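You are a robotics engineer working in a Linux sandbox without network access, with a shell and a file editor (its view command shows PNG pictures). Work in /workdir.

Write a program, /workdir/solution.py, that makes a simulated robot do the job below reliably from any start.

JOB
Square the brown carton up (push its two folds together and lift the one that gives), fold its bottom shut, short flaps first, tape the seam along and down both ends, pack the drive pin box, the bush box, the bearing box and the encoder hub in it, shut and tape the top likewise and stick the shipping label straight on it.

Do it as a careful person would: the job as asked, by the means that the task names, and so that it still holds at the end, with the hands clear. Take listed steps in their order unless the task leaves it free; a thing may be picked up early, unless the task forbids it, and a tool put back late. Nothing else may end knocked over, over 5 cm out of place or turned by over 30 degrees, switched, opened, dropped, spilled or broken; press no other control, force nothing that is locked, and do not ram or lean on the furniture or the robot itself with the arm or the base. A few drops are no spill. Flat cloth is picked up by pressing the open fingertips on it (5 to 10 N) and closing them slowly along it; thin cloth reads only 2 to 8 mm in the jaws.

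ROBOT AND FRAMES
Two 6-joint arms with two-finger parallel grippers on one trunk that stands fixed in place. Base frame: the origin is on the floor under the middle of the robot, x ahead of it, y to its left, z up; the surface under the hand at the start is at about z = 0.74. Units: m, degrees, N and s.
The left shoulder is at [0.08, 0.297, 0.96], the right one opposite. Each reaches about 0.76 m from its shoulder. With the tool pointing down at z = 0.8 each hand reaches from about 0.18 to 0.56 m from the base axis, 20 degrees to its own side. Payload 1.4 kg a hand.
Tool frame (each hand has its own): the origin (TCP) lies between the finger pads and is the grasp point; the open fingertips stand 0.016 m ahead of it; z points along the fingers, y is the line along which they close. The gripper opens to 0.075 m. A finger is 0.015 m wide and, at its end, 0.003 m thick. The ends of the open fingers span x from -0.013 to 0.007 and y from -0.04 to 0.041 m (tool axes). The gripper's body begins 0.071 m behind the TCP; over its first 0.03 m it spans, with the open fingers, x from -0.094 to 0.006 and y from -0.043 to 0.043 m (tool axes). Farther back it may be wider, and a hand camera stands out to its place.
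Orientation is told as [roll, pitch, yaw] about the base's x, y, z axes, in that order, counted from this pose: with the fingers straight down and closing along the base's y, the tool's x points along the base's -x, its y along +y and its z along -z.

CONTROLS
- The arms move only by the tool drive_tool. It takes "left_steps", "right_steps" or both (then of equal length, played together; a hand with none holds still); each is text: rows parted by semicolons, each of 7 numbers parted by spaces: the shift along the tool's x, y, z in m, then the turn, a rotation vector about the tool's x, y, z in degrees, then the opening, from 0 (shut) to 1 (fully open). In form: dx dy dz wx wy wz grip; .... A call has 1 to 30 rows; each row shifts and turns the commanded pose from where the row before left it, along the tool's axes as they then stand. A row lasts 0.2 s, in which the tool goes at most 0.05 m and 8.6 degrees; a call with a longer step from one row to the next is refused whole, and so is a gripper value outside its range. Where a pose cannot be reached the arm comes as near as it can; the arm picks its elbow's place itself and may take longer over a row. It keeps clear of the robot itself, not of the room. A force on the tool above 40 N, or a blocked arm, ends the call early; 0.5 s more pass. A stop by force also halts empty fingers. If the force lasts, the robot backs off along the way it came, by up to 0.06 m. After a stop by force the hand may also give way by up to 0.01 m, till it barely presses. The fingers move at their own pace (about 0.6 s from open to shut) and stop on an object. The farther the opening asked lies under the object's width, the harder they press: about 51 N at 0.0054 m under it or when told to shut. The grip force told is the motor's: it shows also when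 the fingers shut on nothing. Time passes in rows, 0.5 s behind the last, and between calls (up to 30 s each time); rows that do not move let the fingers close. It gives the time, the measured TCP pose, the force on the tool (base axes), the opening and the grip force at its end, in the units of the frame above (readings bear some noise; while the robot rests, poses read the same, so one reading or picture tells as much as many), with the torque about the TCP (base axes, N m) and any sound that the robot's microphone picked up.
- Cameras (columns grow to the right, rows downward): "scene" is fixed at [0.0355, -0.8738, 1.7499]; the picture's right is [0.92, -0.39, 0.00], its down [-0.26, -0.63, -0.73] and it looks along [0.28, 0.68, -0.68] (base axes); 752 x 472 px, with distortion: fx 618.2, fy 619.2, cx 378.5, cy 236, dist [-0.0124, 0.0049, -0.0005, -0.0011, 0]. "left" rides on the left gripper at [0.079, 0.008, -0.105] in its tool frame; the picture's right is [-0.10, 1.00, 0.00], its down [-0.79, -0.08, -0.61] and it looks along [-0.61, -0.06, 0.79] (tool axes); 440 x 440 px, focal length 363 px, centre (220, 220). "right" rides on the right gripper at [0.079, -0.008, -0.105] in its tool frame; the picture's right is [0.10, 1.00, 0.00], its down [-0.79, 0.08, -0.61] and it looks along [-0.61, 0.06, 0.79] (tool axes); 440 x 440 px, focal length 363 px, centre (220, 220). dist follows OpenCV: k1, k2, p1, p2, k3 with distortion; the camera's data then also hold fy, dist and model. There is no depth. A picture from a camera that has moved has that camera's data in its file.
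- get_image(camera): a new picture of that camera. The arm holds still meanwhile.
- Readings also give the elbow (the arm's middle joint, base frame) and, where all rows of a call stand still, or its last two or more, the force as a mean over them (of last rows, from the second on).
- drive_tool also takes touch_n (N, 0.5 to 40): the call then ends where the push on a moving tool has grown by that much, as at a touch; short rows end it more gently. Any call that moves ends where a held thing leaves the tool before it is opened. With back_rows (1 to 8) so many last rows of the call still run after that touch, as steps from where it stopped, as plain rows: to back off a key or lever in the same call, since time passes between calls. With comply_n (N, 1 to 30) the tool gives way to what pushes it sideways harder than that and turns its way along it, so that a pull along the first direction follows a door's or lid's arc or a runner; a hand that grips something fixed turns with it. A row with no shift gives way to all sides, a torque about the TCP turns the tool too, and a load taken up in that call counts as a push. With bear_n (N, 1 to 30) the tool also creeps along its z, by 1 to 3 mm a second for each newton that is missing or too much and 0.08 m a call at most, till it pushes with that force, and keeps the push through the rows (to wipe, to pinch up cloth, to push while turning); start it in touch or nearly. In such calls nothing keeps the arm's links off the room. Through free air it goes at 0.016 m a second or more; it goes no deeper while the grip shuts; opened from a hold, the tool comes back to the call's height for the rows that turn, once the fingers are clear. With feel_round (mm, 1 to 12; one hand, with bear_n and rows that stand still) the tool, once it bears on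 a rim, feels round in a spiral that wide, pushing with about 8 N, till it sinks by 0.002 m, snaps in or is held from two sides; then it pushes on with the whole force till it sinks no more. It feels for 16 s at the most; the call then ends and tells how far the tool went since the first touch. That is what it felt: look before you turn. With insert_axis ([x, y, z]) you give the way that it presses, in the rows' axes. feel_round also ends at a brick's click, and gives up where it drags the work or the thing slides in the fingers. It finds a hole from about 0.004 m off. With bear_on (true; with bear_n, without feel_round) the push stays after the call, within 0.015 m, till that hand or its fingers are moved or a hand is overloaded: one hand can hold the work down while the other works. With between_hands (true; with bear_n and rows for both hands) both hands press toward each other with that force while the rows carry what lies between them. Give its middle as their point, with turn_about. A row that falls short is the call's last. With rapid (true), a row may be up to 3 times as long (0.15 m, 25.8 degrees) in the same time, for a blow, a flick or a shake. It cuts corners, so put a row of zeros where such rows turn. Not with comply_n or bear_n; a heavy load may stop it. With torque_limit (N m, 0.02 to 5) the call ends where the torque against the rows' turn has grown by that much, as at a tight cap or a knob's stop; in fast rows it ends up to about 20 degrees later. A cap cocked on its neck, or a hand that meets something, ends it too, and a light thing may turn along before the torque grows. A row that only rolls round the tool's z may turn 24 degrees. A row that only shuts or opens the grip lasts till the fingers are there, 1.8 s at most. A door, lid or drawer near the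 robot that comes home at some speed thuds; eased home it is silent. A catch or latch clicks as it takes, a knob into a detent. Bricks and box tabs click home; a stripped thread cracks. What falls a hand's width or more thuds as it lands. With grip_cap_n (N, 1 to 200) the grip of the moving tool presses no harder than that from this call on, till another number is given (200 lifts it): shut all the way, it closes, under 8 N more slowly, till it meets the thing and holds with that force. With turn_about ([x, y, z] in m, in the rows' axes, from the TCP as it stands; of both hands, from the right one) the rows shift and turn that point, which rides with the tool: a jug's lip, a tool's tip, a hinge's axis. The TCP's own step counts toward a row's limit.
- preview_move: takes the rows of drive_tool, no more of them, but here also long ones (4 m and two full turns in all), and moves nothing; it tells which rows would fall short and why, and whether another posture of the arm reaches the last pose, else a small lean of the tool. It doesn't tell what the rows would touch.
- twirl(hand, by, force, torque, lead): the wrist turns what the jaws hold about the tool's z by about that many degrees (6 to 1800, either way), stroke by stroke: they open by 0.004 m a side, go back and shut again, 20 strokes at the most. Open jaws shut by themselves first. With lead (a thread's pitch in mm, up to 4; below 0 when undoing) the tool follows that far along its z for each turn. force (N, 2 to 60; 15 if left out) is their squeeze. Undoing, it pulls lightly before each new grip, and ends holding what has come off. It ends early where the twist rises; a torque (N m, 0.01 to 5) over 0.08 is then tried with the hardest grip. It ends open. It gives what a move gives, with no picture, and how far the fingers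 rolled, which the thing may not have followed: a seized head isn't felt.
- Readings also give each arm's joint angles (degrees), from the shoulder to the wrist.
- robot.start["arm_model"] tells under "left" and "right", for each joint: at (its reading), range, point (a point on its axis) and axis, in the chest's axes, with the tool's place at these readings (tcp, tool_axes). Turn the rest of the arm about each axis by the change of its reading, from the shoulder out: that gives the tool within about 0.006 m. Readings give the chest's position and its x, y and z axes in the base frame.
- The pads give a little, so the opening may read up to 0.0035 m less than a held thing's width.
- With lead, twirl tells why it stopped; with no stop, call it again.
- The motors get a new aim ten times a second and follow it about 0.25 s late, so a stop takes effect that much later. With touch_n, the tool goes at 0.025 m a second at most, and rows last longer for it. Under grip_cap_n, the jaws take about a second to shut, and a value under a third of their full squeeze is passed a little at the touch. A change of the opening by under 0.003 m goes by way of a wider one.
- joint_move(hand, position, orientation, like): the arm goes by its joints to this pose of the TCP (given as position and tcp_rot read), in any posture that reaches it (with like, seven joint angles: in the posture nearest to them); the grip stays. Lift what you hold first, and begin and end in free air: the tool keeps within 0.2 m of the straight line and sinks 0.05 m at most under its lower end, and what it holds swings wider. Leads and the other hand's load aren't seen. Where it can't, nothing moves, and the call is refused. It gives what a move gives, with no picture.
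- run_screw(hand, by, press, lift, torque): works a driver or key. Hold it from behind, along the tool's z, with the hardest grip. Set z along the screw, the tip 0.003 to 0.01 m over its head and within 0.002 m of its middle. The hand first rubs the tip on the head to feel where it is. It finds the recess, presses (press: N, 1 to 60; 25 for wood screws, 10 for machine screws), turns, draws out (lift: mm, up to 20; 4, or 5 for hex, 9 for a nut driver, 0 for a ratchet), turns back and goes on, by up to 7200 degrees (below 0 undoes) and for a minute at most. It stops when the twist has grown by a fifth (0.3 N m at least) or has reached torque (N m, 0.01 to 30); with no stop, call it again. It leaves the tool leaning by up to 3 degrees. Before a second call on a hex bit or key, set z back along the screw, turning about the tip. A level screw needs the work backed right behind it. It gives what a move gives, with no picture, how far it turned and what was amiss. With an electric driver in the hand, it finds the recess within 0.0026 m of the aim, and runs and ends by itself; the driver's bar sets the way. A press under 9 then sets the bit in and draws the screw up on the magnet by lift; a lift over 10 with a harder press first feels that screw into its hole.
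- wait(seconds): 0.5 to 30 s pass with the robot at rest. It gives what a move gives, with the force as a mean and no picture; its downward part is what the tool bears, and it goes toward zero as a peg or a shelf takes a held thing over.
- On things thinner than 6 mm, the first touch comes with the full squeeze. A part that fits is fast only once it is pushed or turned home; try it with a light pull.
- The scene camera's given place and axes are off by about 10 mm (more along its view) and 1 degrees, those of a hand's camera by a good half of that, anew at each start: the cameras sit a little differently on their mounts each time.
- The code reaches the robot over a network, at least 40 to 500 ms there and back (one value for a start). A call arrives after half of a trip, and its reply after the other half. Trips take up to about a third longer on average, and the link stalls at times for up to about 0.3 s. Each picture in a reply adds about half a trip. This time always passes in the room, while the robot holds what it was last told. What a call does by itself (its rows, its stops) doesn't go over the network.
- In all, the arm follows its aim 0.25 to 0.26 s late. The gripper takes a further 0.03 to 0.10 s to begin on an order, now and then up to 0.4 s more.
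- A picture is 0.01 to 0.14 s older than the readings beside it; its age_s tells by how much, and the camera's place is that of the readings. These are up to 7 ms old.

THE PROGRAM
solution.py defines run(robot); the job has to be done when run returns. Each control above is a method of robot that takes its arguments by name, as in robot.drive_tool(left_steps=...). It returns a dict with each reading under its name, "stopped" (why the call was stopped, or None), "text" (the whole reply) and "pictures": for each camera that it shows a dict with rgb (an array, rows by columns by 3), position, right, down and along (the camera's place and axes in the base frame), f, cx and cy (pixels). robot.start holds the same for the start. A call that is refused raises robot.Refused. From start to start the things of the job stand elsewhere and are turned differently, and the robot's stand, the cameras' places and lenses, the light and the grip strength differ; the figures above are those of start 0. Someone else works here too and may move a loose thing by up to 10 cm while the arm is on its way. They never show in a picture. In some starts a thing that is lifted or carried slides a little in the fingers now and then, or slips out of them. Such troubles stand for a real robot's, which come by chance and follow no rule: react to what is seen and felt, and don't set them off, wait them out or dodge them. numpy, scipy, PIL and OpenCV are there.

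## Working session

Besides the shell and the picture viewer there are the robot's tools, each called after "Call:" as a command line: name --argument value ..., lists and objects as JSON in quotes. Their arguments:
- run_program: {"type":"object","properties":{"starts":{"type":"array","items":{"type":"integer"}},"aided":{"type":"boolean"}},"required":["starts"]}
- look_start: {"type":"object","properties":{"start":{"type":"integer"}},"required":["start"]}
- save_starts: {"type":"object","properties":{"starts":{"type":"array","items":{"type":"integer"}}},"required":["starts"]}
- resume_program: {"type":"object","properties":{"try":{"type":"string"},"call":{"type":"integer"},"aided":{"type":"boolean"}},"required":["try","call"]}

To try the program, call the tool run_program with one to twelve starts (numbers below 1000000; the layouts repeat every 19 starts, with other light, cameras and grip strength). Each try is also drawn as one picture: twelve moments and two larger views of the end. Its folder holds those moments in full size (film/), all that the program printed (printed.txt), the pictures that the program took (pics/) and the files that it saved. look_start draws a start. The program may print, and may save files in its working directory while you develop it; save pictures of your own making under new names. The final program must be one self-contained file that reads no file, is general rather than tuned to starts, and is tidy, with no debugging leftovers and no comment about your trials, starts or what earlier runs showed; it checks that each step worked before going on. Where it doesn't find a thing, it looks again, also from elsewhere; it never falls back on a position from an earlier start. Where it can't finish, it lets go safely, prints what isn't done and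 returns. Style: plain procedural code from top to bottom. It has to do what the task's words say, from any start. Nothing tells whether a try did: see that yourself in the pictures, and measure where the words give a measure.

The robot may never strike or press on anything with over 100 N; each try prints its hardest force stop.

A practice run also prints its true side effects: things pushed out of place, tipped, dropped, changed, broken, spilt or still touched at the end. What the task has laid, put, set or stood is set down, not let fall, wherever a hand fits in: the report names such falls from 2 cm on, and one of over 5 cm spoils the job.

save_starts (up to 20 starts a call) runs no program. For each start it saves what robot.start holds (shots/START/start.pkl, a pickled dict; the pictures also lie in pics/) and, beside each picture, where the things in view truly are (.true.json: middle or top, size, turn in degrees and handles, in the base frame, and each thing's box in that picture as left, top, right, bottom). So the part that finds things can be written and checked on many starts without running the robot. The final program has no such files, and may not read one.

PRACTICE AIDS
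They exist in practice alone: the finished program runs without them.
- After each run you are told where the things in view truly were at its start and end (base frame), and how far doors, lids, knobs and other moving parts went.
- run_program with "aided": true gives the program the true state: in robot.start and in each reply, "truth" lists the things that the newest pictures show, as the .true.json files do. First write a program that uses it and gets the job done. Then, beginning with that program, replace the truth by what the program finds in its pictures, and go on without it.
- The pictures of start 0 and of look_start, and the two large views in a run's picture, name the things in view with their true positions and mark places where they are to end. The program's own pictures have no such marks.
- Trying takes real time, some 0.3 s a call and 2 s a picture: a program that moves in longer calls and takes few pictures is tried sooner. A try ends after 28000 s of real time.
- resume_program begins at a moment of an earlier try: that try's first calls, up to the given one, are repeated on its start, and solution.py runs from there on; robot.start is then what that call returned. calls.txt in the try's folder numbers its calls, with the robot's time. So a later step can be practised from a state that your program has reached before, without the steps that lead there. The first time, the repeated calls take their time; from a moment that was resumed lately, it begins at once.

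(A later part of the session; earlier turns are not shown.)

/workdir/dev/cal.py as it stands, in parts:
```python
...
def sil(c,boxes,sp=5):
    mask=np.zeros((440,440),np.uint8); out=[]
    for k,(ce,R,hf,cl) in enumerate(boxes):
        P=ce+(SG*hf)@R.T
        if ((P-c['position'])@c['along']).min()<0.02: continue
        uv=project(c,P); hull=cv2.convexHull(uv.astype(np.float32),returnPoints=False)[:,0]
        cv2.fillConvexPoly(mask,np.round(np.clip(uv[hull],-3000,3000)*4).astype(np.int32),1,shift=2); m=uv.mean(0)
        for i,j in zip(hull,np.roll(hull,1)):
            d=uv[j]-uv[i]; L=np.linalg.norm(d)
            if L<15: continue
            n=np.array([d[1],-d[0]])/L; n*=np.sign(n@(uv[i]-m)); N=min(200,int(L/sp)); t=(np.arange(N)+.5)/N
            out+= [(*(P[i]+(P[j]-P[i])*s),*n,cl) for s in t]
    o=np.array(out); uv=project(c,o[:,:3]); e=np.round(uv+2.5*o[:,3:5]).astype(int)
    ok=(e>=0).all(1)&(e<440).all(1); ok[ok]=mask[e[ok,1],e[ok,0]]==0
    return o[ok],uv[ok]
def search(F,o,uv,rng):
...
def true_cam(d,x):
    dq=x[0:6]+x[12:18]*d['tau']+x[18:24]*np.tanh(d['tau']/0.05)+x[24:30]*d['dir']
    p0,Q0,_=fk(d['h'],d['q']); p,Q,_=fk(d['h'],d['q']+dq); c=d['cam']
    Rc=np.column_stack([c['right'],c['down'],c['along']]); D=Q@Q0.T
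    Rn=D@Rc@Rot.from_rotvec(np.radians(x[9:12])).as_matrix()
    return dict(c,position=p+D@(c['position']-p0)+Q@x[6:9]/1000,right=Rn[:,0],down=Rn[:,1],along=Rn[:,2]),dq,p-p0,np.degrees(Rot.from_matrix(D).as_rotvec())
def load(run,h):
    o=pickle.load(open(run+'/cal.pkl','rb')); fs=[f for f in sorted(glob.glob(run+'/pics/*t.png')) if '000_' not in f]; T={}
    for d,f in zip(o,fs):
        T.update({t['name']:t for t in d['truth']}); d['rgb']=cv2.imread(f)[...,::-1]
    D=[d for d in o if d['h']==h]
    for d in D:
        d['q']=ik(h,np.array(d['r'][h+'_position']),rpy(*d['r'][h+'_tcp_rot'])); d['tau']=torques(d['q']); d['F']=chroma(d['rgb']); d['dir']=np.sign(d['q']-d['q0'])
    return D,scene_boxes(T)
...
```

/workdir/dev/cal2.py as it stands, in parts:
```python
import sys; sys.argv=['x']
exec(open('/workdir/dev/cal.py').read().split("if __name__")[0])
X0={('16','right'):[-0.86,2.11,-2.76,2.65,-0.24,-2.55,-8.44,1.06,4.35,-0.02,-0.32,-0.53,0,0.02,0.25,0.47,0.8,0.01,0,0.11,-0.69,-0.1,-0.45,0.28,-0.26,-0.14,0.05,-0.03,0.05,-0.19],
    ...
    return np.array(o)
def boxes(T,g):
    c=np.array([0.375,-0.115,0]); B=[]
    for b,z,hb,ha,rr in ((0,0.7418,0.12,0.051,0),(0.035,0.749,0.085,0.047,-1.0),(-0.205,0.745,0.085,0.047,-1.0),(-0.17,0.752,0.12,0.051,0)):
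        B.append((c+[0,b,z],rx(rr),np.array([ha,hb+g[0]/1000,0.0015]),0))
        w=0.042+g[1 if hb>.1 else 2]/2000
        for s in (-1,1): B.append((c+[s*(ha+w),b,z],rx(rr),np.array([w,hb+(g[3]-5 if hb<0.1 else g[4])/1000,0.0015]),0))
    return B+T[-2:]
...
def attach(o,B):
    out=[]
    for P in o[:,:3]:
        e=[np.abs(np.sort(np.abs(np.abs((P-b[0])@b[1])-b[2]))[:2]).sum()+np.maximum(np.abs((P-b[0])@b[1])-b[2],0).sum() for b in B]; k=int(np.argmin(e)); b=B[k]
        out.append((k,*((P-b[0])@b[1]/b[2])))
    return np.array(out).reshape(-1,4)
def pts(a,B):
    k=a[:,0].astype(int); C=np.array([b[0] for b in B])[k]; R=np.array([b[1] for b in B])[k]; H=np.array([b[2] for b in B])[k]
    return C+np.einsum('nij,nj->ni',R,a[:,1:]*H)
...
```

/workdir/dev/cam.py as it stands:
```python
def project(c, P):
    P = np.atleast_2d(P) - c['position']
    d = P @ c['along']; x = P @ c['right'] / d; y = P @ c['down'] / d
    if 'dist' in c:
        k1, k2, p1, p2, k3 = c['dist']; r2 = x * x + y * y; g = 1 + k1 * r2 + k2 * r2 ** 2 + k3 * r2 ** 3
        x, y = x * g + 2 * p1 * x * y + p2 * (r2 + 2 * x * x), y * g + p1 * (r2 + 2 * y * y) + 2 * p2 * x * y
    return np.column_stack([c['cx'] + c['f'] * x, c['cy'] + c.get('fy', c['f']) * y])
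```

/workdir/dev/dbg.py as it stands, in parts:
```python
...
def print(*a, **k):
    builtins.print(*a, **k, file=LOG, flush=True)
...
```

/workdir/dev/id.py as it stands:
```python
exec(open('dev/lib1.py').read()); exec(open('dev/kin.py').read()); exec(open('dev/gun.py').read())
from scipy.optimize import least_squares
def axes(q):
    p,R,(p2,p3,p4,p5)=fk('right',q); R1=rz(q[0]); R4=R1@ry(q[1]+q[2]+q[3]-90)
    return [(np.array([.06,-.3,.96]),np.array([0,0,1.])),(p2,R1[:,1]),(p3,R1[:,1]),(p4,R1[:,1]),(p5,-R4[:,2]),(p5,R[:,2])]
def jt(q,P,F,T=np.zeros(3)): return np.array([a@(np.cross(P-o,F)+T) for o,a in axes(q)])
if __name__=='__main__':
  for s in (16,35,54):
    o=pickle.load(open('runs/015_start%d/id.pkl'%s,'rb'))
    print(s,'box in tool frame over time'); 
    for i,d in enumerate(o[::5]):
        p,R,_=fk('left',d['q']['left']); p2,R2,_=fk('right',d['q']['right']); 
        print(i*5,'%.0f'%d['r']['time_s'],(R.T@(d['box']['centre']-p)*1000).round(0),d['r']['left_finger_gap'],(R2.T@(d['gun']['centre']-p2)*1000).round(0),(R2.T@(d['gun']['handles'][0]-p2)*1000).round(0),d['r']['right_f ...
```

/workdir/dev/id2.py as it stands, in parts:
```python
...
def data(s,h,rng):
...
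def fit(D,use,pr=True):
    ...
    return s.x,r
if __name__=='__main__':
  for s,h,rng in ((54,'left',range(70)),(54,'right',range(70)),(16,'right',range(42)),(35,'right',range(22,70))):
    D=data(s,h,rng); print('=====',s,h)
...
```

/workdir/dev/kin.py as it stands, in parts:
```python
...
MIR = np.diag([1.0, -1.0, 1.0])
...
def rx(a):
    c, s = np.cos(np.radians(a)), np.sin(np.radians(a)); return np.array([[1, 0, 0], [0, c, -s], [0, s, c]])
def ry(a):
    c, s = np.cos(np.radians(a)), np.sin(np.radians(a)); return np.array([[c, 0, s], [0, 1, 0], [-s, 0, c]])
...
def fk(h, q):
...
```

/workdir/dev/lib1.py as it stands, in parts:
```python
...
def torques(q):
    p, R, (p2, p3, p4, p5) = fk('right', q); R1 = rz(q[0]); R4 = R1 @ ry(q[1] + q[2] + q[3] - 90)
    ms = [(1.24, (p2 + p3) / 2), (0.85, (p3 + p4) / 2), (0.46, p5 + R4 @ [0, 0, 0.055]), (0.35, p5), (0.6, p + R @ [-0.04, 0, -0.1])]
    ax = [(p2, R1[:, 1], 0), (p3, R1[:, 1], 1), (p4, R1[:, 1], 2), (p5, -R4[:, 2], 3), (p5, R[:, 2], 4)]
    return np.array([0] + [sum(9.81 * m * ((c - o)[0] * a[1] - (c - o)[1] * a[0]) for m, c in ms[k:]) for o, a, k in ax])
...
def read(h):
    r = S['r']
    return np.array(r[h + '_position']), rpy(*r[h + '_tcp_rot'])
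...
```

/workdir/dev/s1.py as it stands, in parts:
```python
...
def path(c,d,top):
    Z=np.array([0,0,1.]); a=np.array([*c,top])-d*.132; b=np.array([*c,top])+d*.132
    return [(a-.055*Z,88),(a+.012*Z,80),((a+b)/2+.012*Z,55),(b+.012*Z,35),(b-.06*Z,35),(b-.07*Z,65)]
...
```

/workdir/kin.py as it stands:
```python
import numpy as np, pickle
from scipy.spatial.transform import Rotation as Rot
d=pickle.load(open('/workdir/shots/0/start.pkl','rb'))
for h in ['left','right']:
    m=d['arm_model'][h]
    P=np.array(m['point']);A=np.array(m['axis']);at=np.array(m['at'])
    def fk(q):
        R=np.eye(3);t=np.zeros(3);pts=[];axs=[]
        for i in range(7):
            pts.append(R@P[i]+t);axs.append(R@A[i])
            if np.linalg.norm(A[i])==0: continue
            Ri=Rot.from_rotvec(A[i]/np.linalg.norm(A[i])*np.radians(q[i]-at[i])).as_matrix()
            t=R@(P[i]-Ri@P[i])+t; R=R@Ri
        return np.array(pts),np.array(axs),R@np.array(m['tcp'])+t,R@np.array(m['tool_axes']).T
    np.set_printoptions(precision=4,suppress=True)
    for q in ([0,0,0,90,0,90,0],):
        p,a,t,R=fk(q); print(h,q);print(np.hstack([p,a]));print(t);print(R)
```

```bash
cd /workdir; cat > dev/id3.py <<'P'
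exec(open('dev/id2.py').read().split("if __name__=='__main__':\n  for s,h")[0])
import matplotlib; matplotlib.use('Agg'); import matplotlib.pyplot as plt
fig,ax=plt.subplots(4,7,figsize=(20,10))
for k,(s,h,rng) in enumerate(((54,'left',range(70)),(54,'right',range(70)),(16,'right',range(42)),(35,'right',range(22,70)))):
    D=data(s,h,rng); x,r=fit(D,(1,1,0,0),False); r=r.reshape(len(D),-1,3).mean(1)
    rad=np.array([d['P'].mean(0)[:2]-[.06,-.3] for d in D]); L=np.linalg.norm(rad,axis=1); t=np.column_stack([-rad[:,1],rad[:,0]])/L[:,None]
    e=-np.degrees((r[:,:2]*t).sum(1)/1000/L); c=['r' if d['dir'][0]>0 else 'b' for d in D]
    for j in range(6): ax[k,j].scatter([d['q'][j] for d in D],e,c=c,s=12); ax[k,j].set_xlabel('q%d'%(j+1))
    ax[k,6].scatter([d['dq'][0] for d in D],e,c=c,s=12)
plt.tight_layout(); plt.savefig('v/a.png',dpi=80)
P
python3 dev/id3.py
```

```text
Traceback (most recent call last):
  File "/workdir/dev/id3.py", line 2, in <module>
    import matplotlib; matplotlib.use('Agg'); import matplotlib.pyplot as plt
    ^^^^^^^^^^^^^^^^^
ModuleNotFoundError: No module named 'matplotlib'
```

```bash
cd /workdir; cat > dev/plot.py <<'P'
import cv2,numpy as np
def panel(x,y,c=None,t='',W=260,H=220,yr=None):
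    im=np.full((H,W,3),255,np.uint8); x=np.array(x,float); y=np.array(y,float); x0,x1=x.min(),x.max()+1e-9; y0,y1=yr or (y.min(),y.max()+1e-9)
    f=lambda a,b:(int(10+(a-x0)/(x1-x0)*(W-20)),int(H-18-(b-y0)/(y1-y0)*(H-36)))
    cv2.line(im,f(x0,0),f(x1,0),(200,200,200)); cv2.line(im,f(0,y0),f(0,y1),(200,200,200))
    for i in range(len(x)): cv2.circle(im,f(x[i],y[i]),2,(0,0,255) if c is None or c[i] else (255,0,0),-1)
    cv2.putText(im,'%s y[%.2g,%.2g]'%(t,y0,y1),(2,12),0,0.4,(0,0,0)); cv2.putText(im,'x[%.3g,%.3g]'%(x0,x1),(2,H-4),0,0.4,(0,0,0)); im[:,-1]=0; im[-1]=0
    return im
def save(rows): cv2.imwrite('/workdir/v/a.png',np.vstack([np.hstack(r) for r in rows]))
P
cat > dev/id3.py <<'P'
exec(open('dev/id2.py').read().split("if __name__=='__main__':\n  for s,h")[0]); exec(open('dev/plot.py').read()); rows=[]
for k,(s,h,rng) in enumerate(((54,'left',range(70)),(54,'right',range(70)),(16,'right',range(42)),(35,'right',range(22,70)))):
    D=data(s,h,rng); x,r=fit(D,(1,1,0,0),False); r=r.reshape(len(D),-1,3).mean(1)
    rad=np.array([d['P'].mean(0)[:2]-[.06,-.3] for d in D]); L=np.linalg.norm(rad,axis=1); t=np.column_stack([-rad[:,1],rad[:,0]])/L[:,None]
    e=-np.degrees((r[:,:2]*t).sum(1)/1000/L); c=[d['dir'][0]>0 for d in D]
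    rows.append([panel([d['q'][j] for d in D],e,c,'q%d'%(j+1)) for j in (0,1,4,5)]+[panel([d['dq'][0] for d in D],e,c,'dq1')])
save(rows)
P
python3 dev/id3.py
```

```text
(1, 1, 0, 0) rms [0.73 2.54 0.74]
(1, 1, 0, 0) rms [0.69 1.23 0.71]
(1, 1, 0, 0) rms [0.79 1.14 1.29]
(1, 1, 0, 0) rms [0.6  1.22 0.6 ]
```

View /workdir/v/a.png

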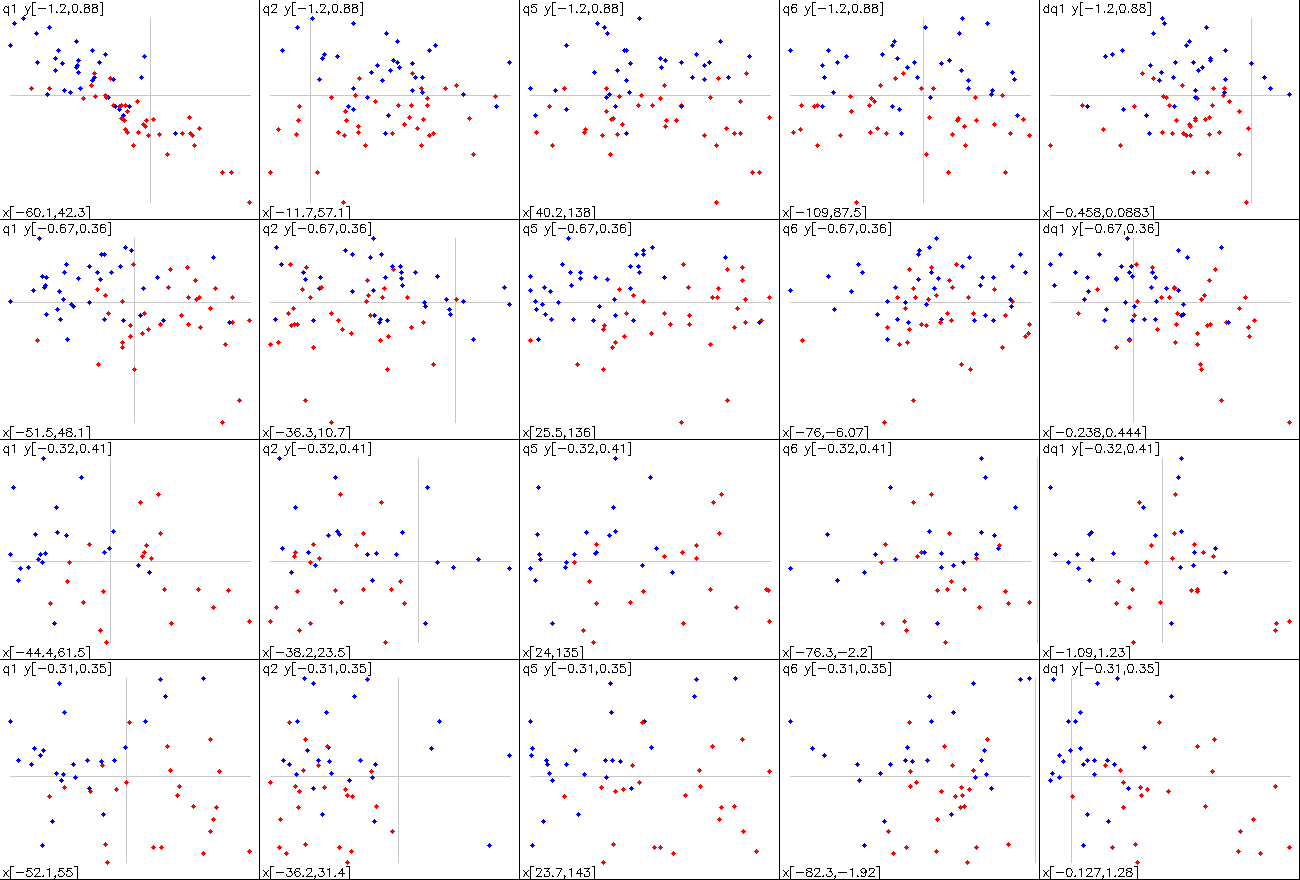

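```bash
cd /workdir; cat > dev/id4.py <<'P'
import sys; sys.argv=['x']
src=open('dev/cal2.py').read().split("z=np.r_[np.concatenate")[0]; exec(src)
exec(open('dev/id.py').read().split("from scipy.optimize import least_squares")[1].split("if __name__")[0])
exec(open('dev/id2.py').read().split('\n',1)[1].split("def fit")[0])
XO=pickle.load(open('dev/cal.pkl','rb')); QM=np.array([0,10,110,40,90,0])
def Phi(d):
    return np.hstack([np.diag(v) for v in (np.ones(6),(d['q']-QM)/90,d['tau'],np.tanh(d['tau']/0.05),d['dir'])])
G=[1.5,1.5,1.5,0,0]
views=[]
g=pickle.load(open('dev/g.pkl','rb')) if os.path.exists('dev/g.pkl') else None
def cam_of(d,dq,m): return true_cam(dict(d,tau=np.zeros(6)),np.r_[dq,m,np.zeros(18)])[0]
for k in keys:
    B=boxes(DS[k][1],[1.5,2,3,0,-2.5])
    for d in DS[k][0]:
        o,t=search(d['F'],*sil(true_cam(d,XO[k])[0],B,10),5)
        if len(o)>5: views.append(dict(kind='im',arm=k,d={a:b for a,b in d.items() if a not in('F','rgb','truth','r')},o=o,t=t,a=attach(o,B),T=DS[k][1]))
    views.append(dict(kind='tip',arm=k,d={a:b for a,b in DS[k][0][0].items() if a not in('F','rgb','truth','r')},t=TP[k]))
for j,(s,h,rng) in enumerate(((54,'left',range(70)),(54,'right',range(70)),(16,'right',range(42)),(16,'right',range(46,70)),(35,'right',range(22,70)),(16,'left',range(8)),(35,'left',range(16)))):
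    for d in data(s,h,rng): views.append(dict(kind='pt',arm=(str(s),h),d=d,seg=j))
pickle.dump(views,open('dev/views.pkl','wb'))
P
sed -i '1s/.*/import sys,os; sys.argv=["x"]/' dev/id4.py; python3 dev/id4.py | tail -1 | cut -c1-50
cat > dev/id5.py <<'P'
import sys; sys.argv=['x']
exec(open('/workdir/dev/cal.py').read().split("if __name__")[0])
s=open('dev/cal2.py').read(); exec(s[s.index('def boxes'):s.index('keys=')]); exec(s[s.index('def pts'):s.index('z=np.r_')])
views=pickle.load(open('dev/views.pkl','rb')); QM=np.array([0,10,110,40,90,0])
def Phi(d): return np.hstack([np.diag(v) for v in (np.ones(6),(d['q']-QM)/90,d['tau'],np.tanh(d['tau']/0.05),d['dir'])])
def cam_of(d,dq,m): return true_cam(dict(d,tau=np.zeros(6)),np.r_[dq,m,np.zeros(18)])[0]
arms=sorted(set(v['arm'] for v in views)); NA=len(arms)
iS=np.arange(30); iA={a:30+36*i+np.arange(36) for i,a in enumerate(arms)}; iG=30+36*NA+np.arange(5); iP={j:iG[-1]+1+6*j+np.arange(6) for j in range(7)}; N=iP[6][-1]+1
def resid(v,u):
    d=v['d']
    if v['kind']=='im': return ((project(cam_of(d,u[:6],u[6:12]),pts(v['a'],boxes(v['T'],u[12:17])))-v['t'])*v['o'][:,3:5]).sum(1)/2.0
    if v['kind']=='tip':
        p,Q,_=fk(d['h'],d['q']+u[:6]); return (project(cam_of(d,u[:6],u[6:12]),p+np.array([[0.0056,s*0.039,0.0166] for s in (-1,1)])@Q.T)-v['t']).ravel()/1.5
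    p,R,_=fk('right',d['q']+u[:6]); n=len(d['P']); return ((p+u[6:6+3*n].reshape(n,3)@R.T/1000)-d['P']).ravel()*1000/0.45
def design(v):
    F=Phi(v['d']); n=12 if v['kind']=='pt' else 17; A=np.zeros((n,N)); A[:6,iS]=F; A[:6,iA[v['arm']][:30]]=F
    if v['kind']=='pt': A[6:12,iP[v['seg']]]=np.eye(6)
    else: A[6:12,iA[v['arm']][30:]]=np.eye(6); A[12:,iG]=np.eye(5)
    return A
z=np.zeros(N); z[:6]=[-.5,1.3,-1,1.8,-.2,-.5]; z[iG]=[1.5,2,3,0,-2.5]
for v in views: v['A']=design(v); v['nu']=np.zeros(6)
def prior(sa): return np.r_[[3]*6,[2]*6,[.01,.3,.3,1.5,2,2],[.01,1,1,1,1,1],[.3]*6,np.tile(np.r_[sa,[7,4,8],[.6]*3],NA),[3]*5,[100]*42]
sa=np.r_[[.5]*6,[.5]*6,[.01,.03,.04,.15,.2,.3],[.01]+[.1]*5,[.04]*6]; nz=np.array([.1,.1,.1,.15,.15,.2])
for it in range(14):
    if it<4:
      for v in views:
        u=v['A']@z; u[:6]+=v['nu']; r=resid(v,u); J=np.column_stack([(resid(v,u+0.01*e)-r)/0.01 for e in np.eye(len(u))]); w=np.ones(len(r)) if v['kind']!='im' or it<1 else 1/np.sqrt(1+(r*2)**2)
        v['J'],v['r0']=J*w[:,None],(r-J@u)*w
    sg=prior(sa); H=np.diag(1/sg**2); g=np.zeros(N)
    for v in views:
        J,r0=v['J'],v['r0']; Jn=J[:,:6]; v['K']=np.linalg.inv(Jn.T@Jn+np.diag(1/nz**2)); JJ=J.T@Jn
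        H+=v['A'].T@(J.T@J-JJ@v['K']@JJ.T)@v['A']; g+=v['A'].T@(J.T@r0-JJ@v['K']@Jn.T@r0)
    C=np.linalg.inv(H); z=-C@g
    for v in views: v['nu']=-v['K']@v['J'][:,:6].T@(v['J']@v['A']@z+v['r0'])
    if it>=3:
        sa=np.sqrt(np.mean([z[iA[a][:30]]**2 for a in arms],0)/np.maximum(1e-3,1-np.mean([np.diag(C)[iA[a][:30]] for a in arms],0)/sa**2)).clip(0.01,2)
        nz=np.sqrt(np.mean([v['nu']**2+np.diag(v['K']) for v in views if v['kind']!='tip'],0))
print('shared\n',z[:30].reshape(5,6).round(2),'\nsd\n',np.sqrt(np.diag(C))[:30].reshape(5,6).round(2),'\nper-arm sd\n',sa.reshape(5,6).round(2),'nz',nz.round(2),'geom',z[iG].round(1))
for a in arms: print(a,z[iA[a][:12]].round(2),z[iA[a][30:]].round(1),'res',[round(float(np.sqrt(np.mean(np.concatenate([(v['J']@v['A']@z+v['r0']) for v in views if v['arm']==a and v['kind']==k]+[[0]])**2))),2) for k in('im','pt')])
pickle.dump({a:np.r_[z[:30]+z[iA[a][:30]],z[iA[a][30:]]] for a in arms}|{'mean':z[:30]},open('dev/cal3.pkl','wb'))
P
time python3 dev/id5.py
```

```text
       [315.8182, 171.    ]])}
shared
 [[-0.17  1.62 -2.54  2.23 -0.12 -0.82]
 [-0.96 -0.31  0.2  -0.58  0.76 -0.14]
 [ 0.   -0.05  0.21  0.19  1.32 -2.52]
 [ 0.    0.1  -0.28 -0.03  0.1  -0.37]
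 [-0.09 -0.04 -0.02 -0.01 -0.03 -0.04]] 
sd
 [[0.07 0.27 0.97 0.15 0.15 0.32]
 [0.19 0.33 0.07 0.15 0.21 0.07]
 [0.01 0.03 0.04 0.1  0.23 0.3 ]
 [0.01 0.09 0.95 0.06 0.09 0.29]
 [0.01 0.01 0.01 0.02 0.03 0.03]] 
per-arm sd
 [[0.16 0.21 0.13 0.27 0.35 0.5 ]
 [0.45 0.26 0.01 0.01 0.06 0.05]
 [0.01 0.01 0.04 0.15 0.17 0.01]
 [0.01 0.01 0.03 0.11 0.2  0.5 ]
 [0.01 0.01 0.01 0.03 0.04 0.01]] nz [0.14 0.14 0.1  0.16 0.21 0.16] geom [ 0.8  1.4  2.5  1.4 -2.3]
('16', 'left') [-0.19 -0.05  0.04 -0.05 -0.2   0.47 -0.33  0.22 -0.    0.    0.01  0.01] [-4.1  0.6 13.7 -0.1  0.9 -0.4] res [0.88, 2.4]
('16', 'right') [ 0.11  0.22 -0.06  0.34  0.14 -0.43  0.36 -0.21  0.   -0.   -0.01 -0.02] [-2.9  1.2  4.7 -0.5 -0.1 -0.6] res [0.85, 3.19]
('35', 'left') [-0.1  -0.27  0.11 -0.18 -0.24  0.15 -0.42  0.25  0.    0.   -0.   -0.  ] [-2.6  1.4  3.8  0.   0.9 -0.5] res [0.88, 2.3]
('35', 'right') [ 0.04  0.19 -0.09  0.05  0.56 -0.2   0.39 -0.13 -0.   -0.    0.01  0.02] [-16.6   4.5  13.    0.1   0.1  -0.5] res [0.98, 2.15]
('54', 'left') [-0.07 -0.08 -0.04 -0.33 -0.35  0.   -0.46  0.05  0.    0.   -0.01  0.01] [0. 0. 0. 0. 0. 0.] res [0.0, 2.09]
('54', 'right') [ 0.22 -0.    0.03  0.19  0.09 -0.    0.41 -0.19 -0.   -0.   -0.   -0.03] [0. 0. 0. 0. 0. 0.] res [0.0, 1.72]
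real	0m15.624s
user	0m18.169s
sys	0m0.335s
```

```bash
cd /workdir; cat > dev/id6.py <<'P'
import sys; MODE=sys.argv[1] if len(sys.argv)>1 else 'gb'; sys.argv=['x']
exec(open('/workdir/dev/cal.py').read().split("if __name__")[0])
s=open('dev/cal2.py').read(); exec(s[s.index('def boxes'):s.index('keys=')]); exec(s[s.index('def pts'):s.index('z=np.r_')])
views=pickle.load(open('dev/views.pkl','rb')); QM=np.array([0,10,110,40,90,0]); NP=44
def Phi(d):
    F=np.zeros((11,NP)); x=(d['q']-QM)/90
    F[:6,:36]=np.hstack([np.diag(v) for v in (np.ones(6),x,d['tau'],np.tanh(d['tau']/0.05),d['dir'],x*x)]); F[6:,36:41]=np.eye(5); return F
def pose(h,q,u):
    p,R,_=fk('right',q+u[:6]); B=rx(u[9])@ry(u[10]); o=np.array([.06,-.3,.9]); p=o+B@(p-o)+u[6:9]/1000; R=B@R
    return (MIR@p,MIR@R@MIR) if h=='left' else (p,R)
def cam_of(d,u):
    p0,Q0,_=fk(d['h'],d['q']); p,Q=pose(d['h'],d['q'],u); c=d['cam']; D=Q@Q0.T; m=u[11:17]
    Rn=D@np.column_stack([c['right'],c['down'],c['along']])@Rot.from_rotvec(np.radians(m[3:])).as_matrix()
    return dict(c,position=p+D@(c['position']-p0)+Q@m[:3]/1000,right=Rn[:,0],down=Rn[:,1],along=Rn[:,2])
arms=sorted(set(v['arm'] for v in views)); NA=len(arms); segs=sorted(set(v['seg'] for v in views if 'seg' in v))
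iS=np.arange(NP); iH={'left':NP+iS,'right':2*NP+iS}; iA={a:3*NP+(NP+6)*i+np.arange(NP+6) for i,a in enumerate(arms)}; iG=3*NP+(NP+6)*NA+np.arange(5); iP={j:iG[-1]+1+6*k+np.arange(6) for k,j in enumerate(segs)}; N=iP[segs[-1]][-1]+1
def resid(v,u):
    d=v['d']
    if v['kind']=='im': return ((project(cam_of(d,u),pts(v['a'],boxes(v['T'],u[17:22])))-v['t'])*v['o'][:,3:5]).sum(1)/2.0
    if v['kind']=='tip':
        p,Q=pose(d['h'],d['q'],u); return (project(cam_of(d,u),p+np.array([[0.0056,s*0.039,0.0166] for s in (-1,1)])@Q.T)-v['t']).ravel()/1.5
    p,R=pose('right',d['q'],u); n=len(d['P']); return ((p+u[11:11+3*n].reshape(n,3)@R.T/1000)-d['P']).ravel()*1000/0.45
def design(v):
    F=Phi(v['d']); n=17 if v['kind']=='pt' else 22; A=np.zeros((n,N)); A[:11,iS]=F; A[:11,iA[v['arm']][:NP]]=F; A[:11,iH[v['arm'][1]]]=F
    if v['kind']=='pt': A[11:17,iP[v['seg']]]=np.eye(6)
    else: A[11:17,iA[v['arm']][NP:]]=np.eye(6); A[17:,iG]=np.eye(5)
    return A
z=np.zeros(N); z[:6]=[-.5,1.3,-1,1.8,-.2,-.5]; z[iG]=[1.5,2,3,0,-2.5]
for v in views: v['A']=design(v); v['nu']=np.zeros(6)
use=np.r_[[1]*6,[1 if 'g' in MODE else 1e-4]*6,[1]*18,[1 if 'q' in MODE else 1e-4]*6,[1 if 'b' in MODE else 1e-4]*5,[1e-4]*3]
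s0=np.r_[[3]*6,[2]*6,[.001,.3,.3,1.5,2,2],[.001,1,1,1,1,1],[.3]*6,[1]*6,5,5,5,1,1,1,1,1]*use
sh=np.r_[[.6]*6,[.5]*6,[.001,.01,.01,.05,.1,.1],[.001]+[.05]*5,[.01]*6,[.3]*6,4,4,4,.6,.6,1,1,1]*use
def prior(sa): return np.r_[s0,sh,sh,np.tile(np.r_[sa,[7,4,8],[.6]*3],NA),[3]*5,[100]*6*len(segs)]
sa=np.r_[[.3]*6,[.1]*6,[.001,.01,.02,.1,.1,.1],[.001]+[.05]*5,[.02]*6,[.02]*6,1,1,1,.1,.1,1,1,1]*use; nz=np.array([.1,.1,.1,.15,.15,.2])
for it in range(12):
    if it<4:
      for v in views:
        u=v['A']@z; u[:6]+=v['nu']; r=resid(v,u); J=np.column_stack([(resid(v,u+0.01*e)-r)/0.01 for e in np.eye(len(u))]); w=np.ones(len(r)) if v['kind']!='im' or it<1 else 1/np.sqrt(1+(r*2)**2)
        v['J'],v['r0']=J*w[:,None],(r-J@u)*w
    sg=prior(sa); H=np.diag(1/sg**2); g=np.zeros(N); c0=0
    for v in views:
        J,r0=v['J'],v['r0']; Jn=J[:,:6]; v['K']=np.linalg.inv(Jn.T@Jn+np.diag(1/nz**2)); JJ=J.T@Jn; k=np.nonzero(v['A'].any(0))[0]; A=v['A'][:,k]
        H[np.ix_(k,k)]+=A.T@(J.T@J-JJ@v['K']@JJ.T)@A; g[k]+=A.T@(J.T@r0-JJ@v['K']@Jn.T@r0); c0+=r0@r0-(r0@Jn)@v['K']@(Jn.T@r0)-np.linalg.slogdet(v['K'])[1]+2*np.log(nz).sum()
    C=np.linalg.inv(H*np.outer(sg,sg))*np.outer(sg,sg); z=-C@g; ev=c0+g@z+np.linalg.slogdet(H*np.outer(sg,sg))[1]
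    for v in views: v['nu']=-v['K']@v['J'][:,:6].T@(v['J']@v['A']@z+v['r0'])
    if it>=3:
        sa=np.maximum(1e-6,np.sqrt(np.mean([z[iA[a][:NP]]**2+np.diag(C)[iA[a][:NP]] for a in arms],0)))
        nz=np.sqrt(np.mean([v['nu']**2+np.diag(v['K']) for v in views if v['kind']!='tip'],0))
print(MODE,'-2logev %.0f'%ev,'nz',nz.round(2),'geom',z[iG].round(1))
for h in iH: x=z[iS]+z[iH[h]]; print(h); print(x[:36].reshape(6,6).round(2),x[36:41].round(2))
print('per-start sd',sa[:12].round(2),sa[36:41].round(2))
for a in arms: print(a,z[iA[a][:6]].round(2),z[iA[a][NP:]].round(1),'res',[round(float(np.sqrt(np.mean(np.concatenate([(v['J']@v['A']@z+v['r0']) for v in views if v['arm']==a and v['kind']==k]+[[0]])**2))),2) for k in('im','pt')])
pickle.dump({a:np.r_[z[iS]+z[iH[a[1]]]+z[iA[a][:NP]],z[iA[a][NP:]]] for a in arms}|{h:z[iS]+z[iH[h]] for h in iH},open('dev/cal3.pkl','wb'))
P
(python3 dev/id6.py g | head -1) & (python3 dev/id6.py b | head -1); wait;  (python3 dev/id6.py gbq | head -1) & python3 dev/id6.py gb; wait
```

```text
g -2logev 5247 nz [0.14 0.14 0.1  0.16 0.2  0.17] geom [ 0.9  1.4  2.4  1.5 -2.2]
b -2logev 3811 nz [0.07 0.09 0.07 0.06 0.07 0.12] geom [ 0.4  1.6  2.7  1.2 -2.8]
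gbq -2logev 3888 nz [0.07 0.09 0.06 0.06 0.07 0.12] geom [ 0.3  1.6  2.7  1.2 -2.9]
gb -2logev 3858 nz [0.07 0.09 0.07 0.06 0.07 0.12] geom [ 0.4  1.6  2.8  1.3 -2.8]
left
[[-0.25 -0.04 -0.01  1.73 -0.43  0.56]
 [ 0.21 -0.24 -0.04 -0.09 -0.09 -0.06]
 [ 0.    0.06 -0.    0.46  0.45  0.61]
 [ 0.    0.11  0.02  0.13  0.13  0.2 ]
 [-0.09 -0.05 -0.01 -0.03 -0.04 -0.03]
 [-0.   -0.   -0.   -0.   -0.    0.  ]] [ 8.36  0.02 -2.04 -0.18 -0.77]
right
[[-0.11  1.16  0.48  1.52 -0.06 -1.02]
 [ 0.08 -0.29  0.08 -0.07 -0.2   0.02]
 [ 0.    0.06 -0.01  0.4   0.47  0.61]
 [ 0.    0.06  0.03  0.13  0.12  0.18]
 [-0.11 -0.05 -0.02 -0.03 -0.04 -0.03]
 [-0.   -0.   -0.   -0.   -0.    0.  ]] [10.98  1.23 -1.59 -0.22 -2.06]
per-start sd [0.02 0.07 0.06 0.06 0.08 0.23 0.05 0.06 0.04 0.06 0.07 0.05] [0.3  0.15 0.58 0.03 0.05]
('16', 'left') [-0.    0.01  0.01  0.    0.01  0.07] [-3.9  1.  11.3  0.1  0.6 -0.1] res [0.38, 0.75]
('16', 'right') [-0.01  0.05  0.02 -0.01 -0.04 -0.09] [-2.   0.9  1.5 -0.1  0.1 -0.6] res [0.41, 2.62]
('35', 'left') [-0.   -0.03  0.   -0.02  0.05  0.05] [-3.2  1.7  2.8  0.3  0.6 -0.4] res [0.4, 1.14]
('35', 'right') [-0.    0.   -0.02  0.02  0.09 -0.03] [-15.2   4.2  10.1  -0.    0.1  -0.3] res [0.43, 1.04]
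('54', 'left') [ 0.    0.   -0.01  0.02 -0.06  0.  ] [0. 0. 0. 0. 0. 0.] res [0.0, 1.15]
('54', 'right') [ 0.01 -0.04 -0.   -0.01 -0.04 -0.  ] [0. 0. 0. 0. 0. 0.] res [0.0, 0.96]
```

```bash
cd /workdir; python3 dev/id6.py b | sed -n '2,20p' | grep -v '0\.   *-\?0\.   *-\?0\.   *-\?0\.   *-\?0\. '; cat > dev/id7.py <<'P'
exec(open('dev/id2.py').read().split("if __name__=='__main__':\n  for s,h")[0]); exec(open('dev/plot.py').read()); rows=[]
for s,h in ((54,'right'),(16,'right'),(35,'right'),(54,'left'),(35,'left')):
    D=data(s,h,range(70) if (s,h)!=(35,'left') else range(22,70)); M=MIR if h=='left' else np.eye(3)
    t=np.array([jt(d['q'],fk('right',d['q'])[0],M@d['F'],(-1 if h=='left' else 1)*M@d['T']) for d in D]); dq=np.array([d['dq'] for d in D]); dr=np.array([d['dir'] for d in D])
    ld=np.array([d['tau']-torques(d['q']) for d in D])*((s,h)!=(35,'left')); tg=np.array([torques(d['q']) for d in D])
    print(s,h)
    for j in range(6):
        A=np.column_stack([dq[:,j],np.ones(len(D))]); c=np.linalg.lstsq(A,t[:,j],rcond=None)[0]
        B=np.column_stack([ld[:,j],tg[:,j],dr[:,j],np.ones(len(D))]); e=np.linalg.lstsq(B,dq[:,j],rcond=None)[0]
        print('  J%d'%(j+1),'tau/dq',c.round(3),'res %.2f'%(t[:,j]-A@c).std(),' dq ~ load,grav,dir,1',e.round(2),'res %.2f'%(dq[:,j]-B@e).std())
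    rows.append([panel(dq[:,j],t[:,j],dr[:,j]>0,'tau v dq J%d'%(j+1),220,170) for j in range(6)])
save(rows)
P
python3 dev/id7.py
```

```text
left
[[-0.29  0.25 -0.23  1.69 -0.45  0.4 ]
 [ 0.    0.03  0.02  0.45  0.57  0.61]
 [ 0.    0.12  0.    0.12  0.14  0.18]
 [-0.08 -0.05 -0.01 -0.03 -0.04 -0.03]
right
[[-0.11  1.49  0.31  1.5  -0.07 -1.04]
 [ 0.    0.03  0.02  0.4   0.6   0.61]
 [ 0.    0.06  0.01  0.12  0.13  0.17]
 [-0.1  -0.05 -0.01 -0.03 -0.04 -0.03]
('16', 'left') [-0.    0.01  0.01 -0.    0.01  0.06] [-3.8  0.9 11.5  0.1  0.7 -0.1] res [0.37, 0.84]
('16', 'right') [-0.01  0.03  0.03 -0.01 -0.04 -0.08] [-1.8  0.9  1.3 -0.2  0.1 -0.6] res [0.4, 2.63]
('35', 'left') [-0.   -0.02  0.   -0.02  0.03  0.04] [-3.   1.7  2.6  0.2  0.6 -0.4] res [0.43, 1.19]
('35', 'right') [-0.    0.   -0.02  0.02  0.07 -0.02] [-15.    4.2   9.9  -0.1   0.1  -0.3] res [0.45, 1.05]
54 right
  J1 tau/dq [-0.665  0.119] res 0.32  dq ~ load,grav,dir,1 [0.   0.   0.08 0.08] res 0.13
  J2 tau/dq [0.235 1.57 ] res 0.45  dq ~ load,grav,dir,1 [ 0.15 -0.04  0.17 -0.4 ] res 0.16
  J3 tau/dq [-1.761  1.323] res 0.66  dq ~ load,grav,dir,1 [-0.16 -0.06  0.13  0.38] res 0.23
  J4 tau/dq [0.12  1.176] res 0.42  dq ~ load,grav,dir,1 [-4.77  1.73  0.76 -0.91] res 0.39
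  J5 tau/dq [-0.102  0.007] res 0.17  dq ~ load,grav,dir,1 [-8.2   7.7   0.57 -0.21] res 0.22
  J6 tau/dq [-0.105  0.103] res 0.07  dq ~ load,grav,dir,1 [   1.37 -129.89    0.43   -0.51] res 0.22
16 right
  J1 tau/dq [-0.162  0.099] res 0.36  dq ~ load,grav,dir,1 [ 0.    0.    0.22 -0.07] res 0.48
  J2 tau/dq [-0.063  1.402] res 0.43  dq ~ load,grav,dir,1 [-1.49  0.08  0.01  1.53] res 0.68
  J3 tau/dq [-0.057  1.776] res 0.74  dq ~ load,grav,dir,1 [ 1.44 -2.44 -0.14 11.77] res 0.73
  J4 tau/dq [0.035 0.858] res 0.40  dq ~ load,grav,dir,1 [-5.79  4.01  0.73 -3.34] res 0.54
  J5 tau/dq [-0.084  0.079] res 0.16  dq ~ load,grav,dir,1 [-7.6   4.94  0.56  1.02] res 0.64
  J6 tau/dq [-0.098  0.128] res 0.09  dq ~ load,grav,dir,1 [ -1.81 -46.01   0.49  -0.07] res 0.36
35 right
  J1 tau/dq [-0.111  0.104] res 0.35  dq ~ load,grav,dir,1 [ 0.   -0.    0.19  0.29] res 0.30
  J2 tau/dq [0.361 1.583] res 0.45  dq ~ load,grav,dir,1 [-0.19  0.12  0.02 -0.35] res 0.43
  J3 tau/dq [-0.206  1.612] res 0.80  dq ~ load,grav,dir,1 [ 1.21 -1.6   0.06  5.72] res 0.58
  J4 tau/dq [-0.021  0.743] res 0.44  dq ~ load,grav,dir,1 [-6.87  4.6   0.57 -0.84] res 1.43
  J5 tau/dq [-0.125  0.034] res 0.17  dq ~ load,grav,dir,1 [-5.72  3.2   0.6   0.1 ] res 0.36
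  J6 tau/dq [-0.024  0.218] res 0.12  dq ~ load,grav,dir,1 [  45.2  -975.84    0.34   -4.  ] res 0.67
54 left
  J1 tau/dq [-0.336 -0.106] res 0.32  dq ~ load,grav,dir,1 [ 0.    0.    0.   -0.15] res 0.10
  J2 tau/dq [0.542 0.873] res 0.42  dq ~ load,grav,dir,1 [ 0.41 -0.02  0.24 -0.11] res 0.19
  J3 tau/dq [-1.092  0.387] res 0.80  dq ~ load,grav,dir,1 [-0.55 -0.13  0.08  0.58] res 0.29
  J4 tau/dq [-0.129  0.157] res 0.63  dq ~ load,grav,dir,1 [-7.98  0.15  0.44  0.14] res 0.30
  J5 tau/dq [-0.118 -0.007] res 0.14  dq ~ load,grav,dir,1 [-7.67 -0.82  0.48 -0.09] res 0.21
  J6 tau/dq [-0.088  0.016] res 0.09  dq ~ load,grav,dir,1 [ -4.11 -17.1    0.51  -0.07] res 0.20
35 left
  J1 tau/dq [-0.094 -0.018] res 0.40  dq ~ load,grav,dir,1 [ 0.   -0.    0.07 -0.01] res 0.18
  J2 tau/dq [-0.041  0.076] res 0.32  dq ~ load,grav,dir,1 [ 0.   -0.01  0.16 -0.13] res 0.24
  J3 tau/dq [-0.026  0.141] res 0.73  dq ~ load,grav,dir,1 [ 0.    0.12 -0.04 -0.09] res 0.45
  J4 tau/dq [0.204 0.167] res 0.50  dq ~ load,grav,dir,1 [ 0.   -0.16  0.39 -0.35] res 0.46
  J5 tau/dq [-0.003  0.026] res 0.15  dq ~ load,grav,dir,1 [ 0.   -0.76  0.44 -0.17] res 0.22
  J6 tau/dq [-0.031  0.008] res 0.08  dq ~ load,grav,dir,1 [ 0.   -2.57  0.48  0.42] res 0.28
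```

```bash
cd /workdir
python3 - <<'P'
exec(open('dev/id2.py').read().split("if __name__=='__main__':\n  for s,h")[0])
D=data(54,'right',range(70))
def res(x):
    r=[]
    for d in D:
        p,R,_=fk('right',d['q']); t=jt(d['q'],p+R@x[:3],np.array([0,0,-x[3]]))
        r.append(d['dq']+t*np.r_[x[4],x[4],x[4],5.73,5.73,5.73]-x[5:11]*d['dir']-x[11:17])
    return np.ravel(r)
s=least_squares(res,np.r_[.06,-.01,.02,4,.1,np.zeros(12)]); print(s.x, s.fun.reshape(-1,6).std(0))
P
python3 - <<'P'
import pickle,numpy as np
np.set_printoptions(precision=2,suppress=True,linewidth=200)
X=pickle.load(open('/workdir/dev/cal3.pkl','rb'))
for k in ('left','right'): print(k,X[k][:6],X[k][12:24],X[k][36:41])
P
```

```text
Still running in the background as job /tmp/bash_jobs.1000/371bd4edeafa (pid 2823).
```

```bash
cd /workdir; kill -- -$(cat /tmp/bash_jobs.1000/371bd4edeafa/pid); cat /tmp/bash_jobs.1000/371bd4edeafa/std*; timeout 100 python3 - <<'P'
exec(open('dev/id2.py').read().split("if __name__=='__main__':\n  for s,h")[0])
D=data(54,'right',range(70))
A=[];b=[]
for d in D:
    p,R,_=fk('right',d['q']); g=np.array([0,0,-1.]); t0=jt(d['q'],p,g); tt=[jt(d['q'],p+R[:,k],g)-t0 for k in range(3)]
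    for j in (3,4,5): A.append([-5.73*t0[j]]+[-5.73*t[j] for t in tt]+[d['dir'][j]]+[j==k for k in (3,4,5)]); b.append(d['dq'][j])
A=np.array(A,float);b=np.array(b); x=np.linalg.lstsq(A,b,rcond=None)[0]; print(x,x[1:4]/x[0],(b-A@x).reshape(-1,3).std(0))
X=pickle.load(open('/workdir/dev/cal3.pkl','rb'))
for k in ('left','right'): print(k,X[k][:6].round(2),X[k][12:24].round(2),X[k][36:41].round(2))
P
```

```text
[-0.364   0.4179 -0.0466  0.7798  0.5918 -0.5127  0.1161 -0.2028] [-1.1483  0.128  -2.1426] [0.418  0.2222 0.2677]
left [-0.29  0.25 -0.23  1.69 -0.45  0.4 ] [0.   0.03 0.02 0.45 0.57 0.61 0.   0.12 0.   0.12 0.14 0.18] [ 7.69  0.16 -1.65 -0.15 -0.7 ]
right [-0.11  1.49  0.31  1.5  -0.07 -1.04] [0.   0.03 0.02 0.4  0.6  0.61 0.   0.06 0.01 0.12 0.13 0.17] [10.82  1.16 -1.62 -0.23 -2.04]
```

```bash
cd /workdir; export OMP_NUM_THREADS=1 OPENBLAS_NUM_THREADS=1; timeout 100 python3 - <<'P'
exec(open('dev/id2.py').read().split("if __name__=='__main__':\n  for s,h")[0]); exec(open('dev/plot.py').read()); rows=[]
for s,h,com in ((54,'right',[.07,-.015,.025]),(54,'left',[.01,0,.006])):
    D=data(s,h,range(70))
    T=np.array([jt(d['q'],fk('right',d['q'])[0]+fk('right',d['q'])[1]@com,np.array([0,0,-1.])) for d in D]); dq=np.array([d['dq'] for d in D]); dr=np.array([d['dir'] for d in D])
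    rows.append([panel(T[:,j],dq[:,j],dr[:,j]>0,'dq v lever J%d'%(j+1),300,250) for j in range(1,6)])
    for j in range(1,6):
        B=np.column_stack([T[:,j],dr[:,j],np.ones(len(D))]); e=np.linalg.lstsq(B,dq[:,j],rcond=None)[0]; print(j+1,e,(dq[:,j]-B@e).std())
save(rows)
P
```

```text
2 [-0.0592  0.1532 -0.2783] 0.1664691377799218
3 [-0.9824  0.1249  0.1321] 0.22708917862183575
4 [-17.4749   0.7089   0.2743] 0.40685384722683954
5 [-22.1719   0.5766   0.0828] 0.22070375363985503
6 [-22.2924   0.4313  -0.0712] 0.2203636134221729
2 [ 0.2008  0.2246 -0.1666] 0.19353250702511635
3 [-1.262   0.0878  0.1017] 0.2862274341329998
4 [-8.5206  0.4398  0.2162] 0.2986932029042273
5 [-10.542    0.4857  -0.1106] 0.21157011025920694
6 [-12.3481   0.5042  -0.069 ] 0.2046790334161622
```

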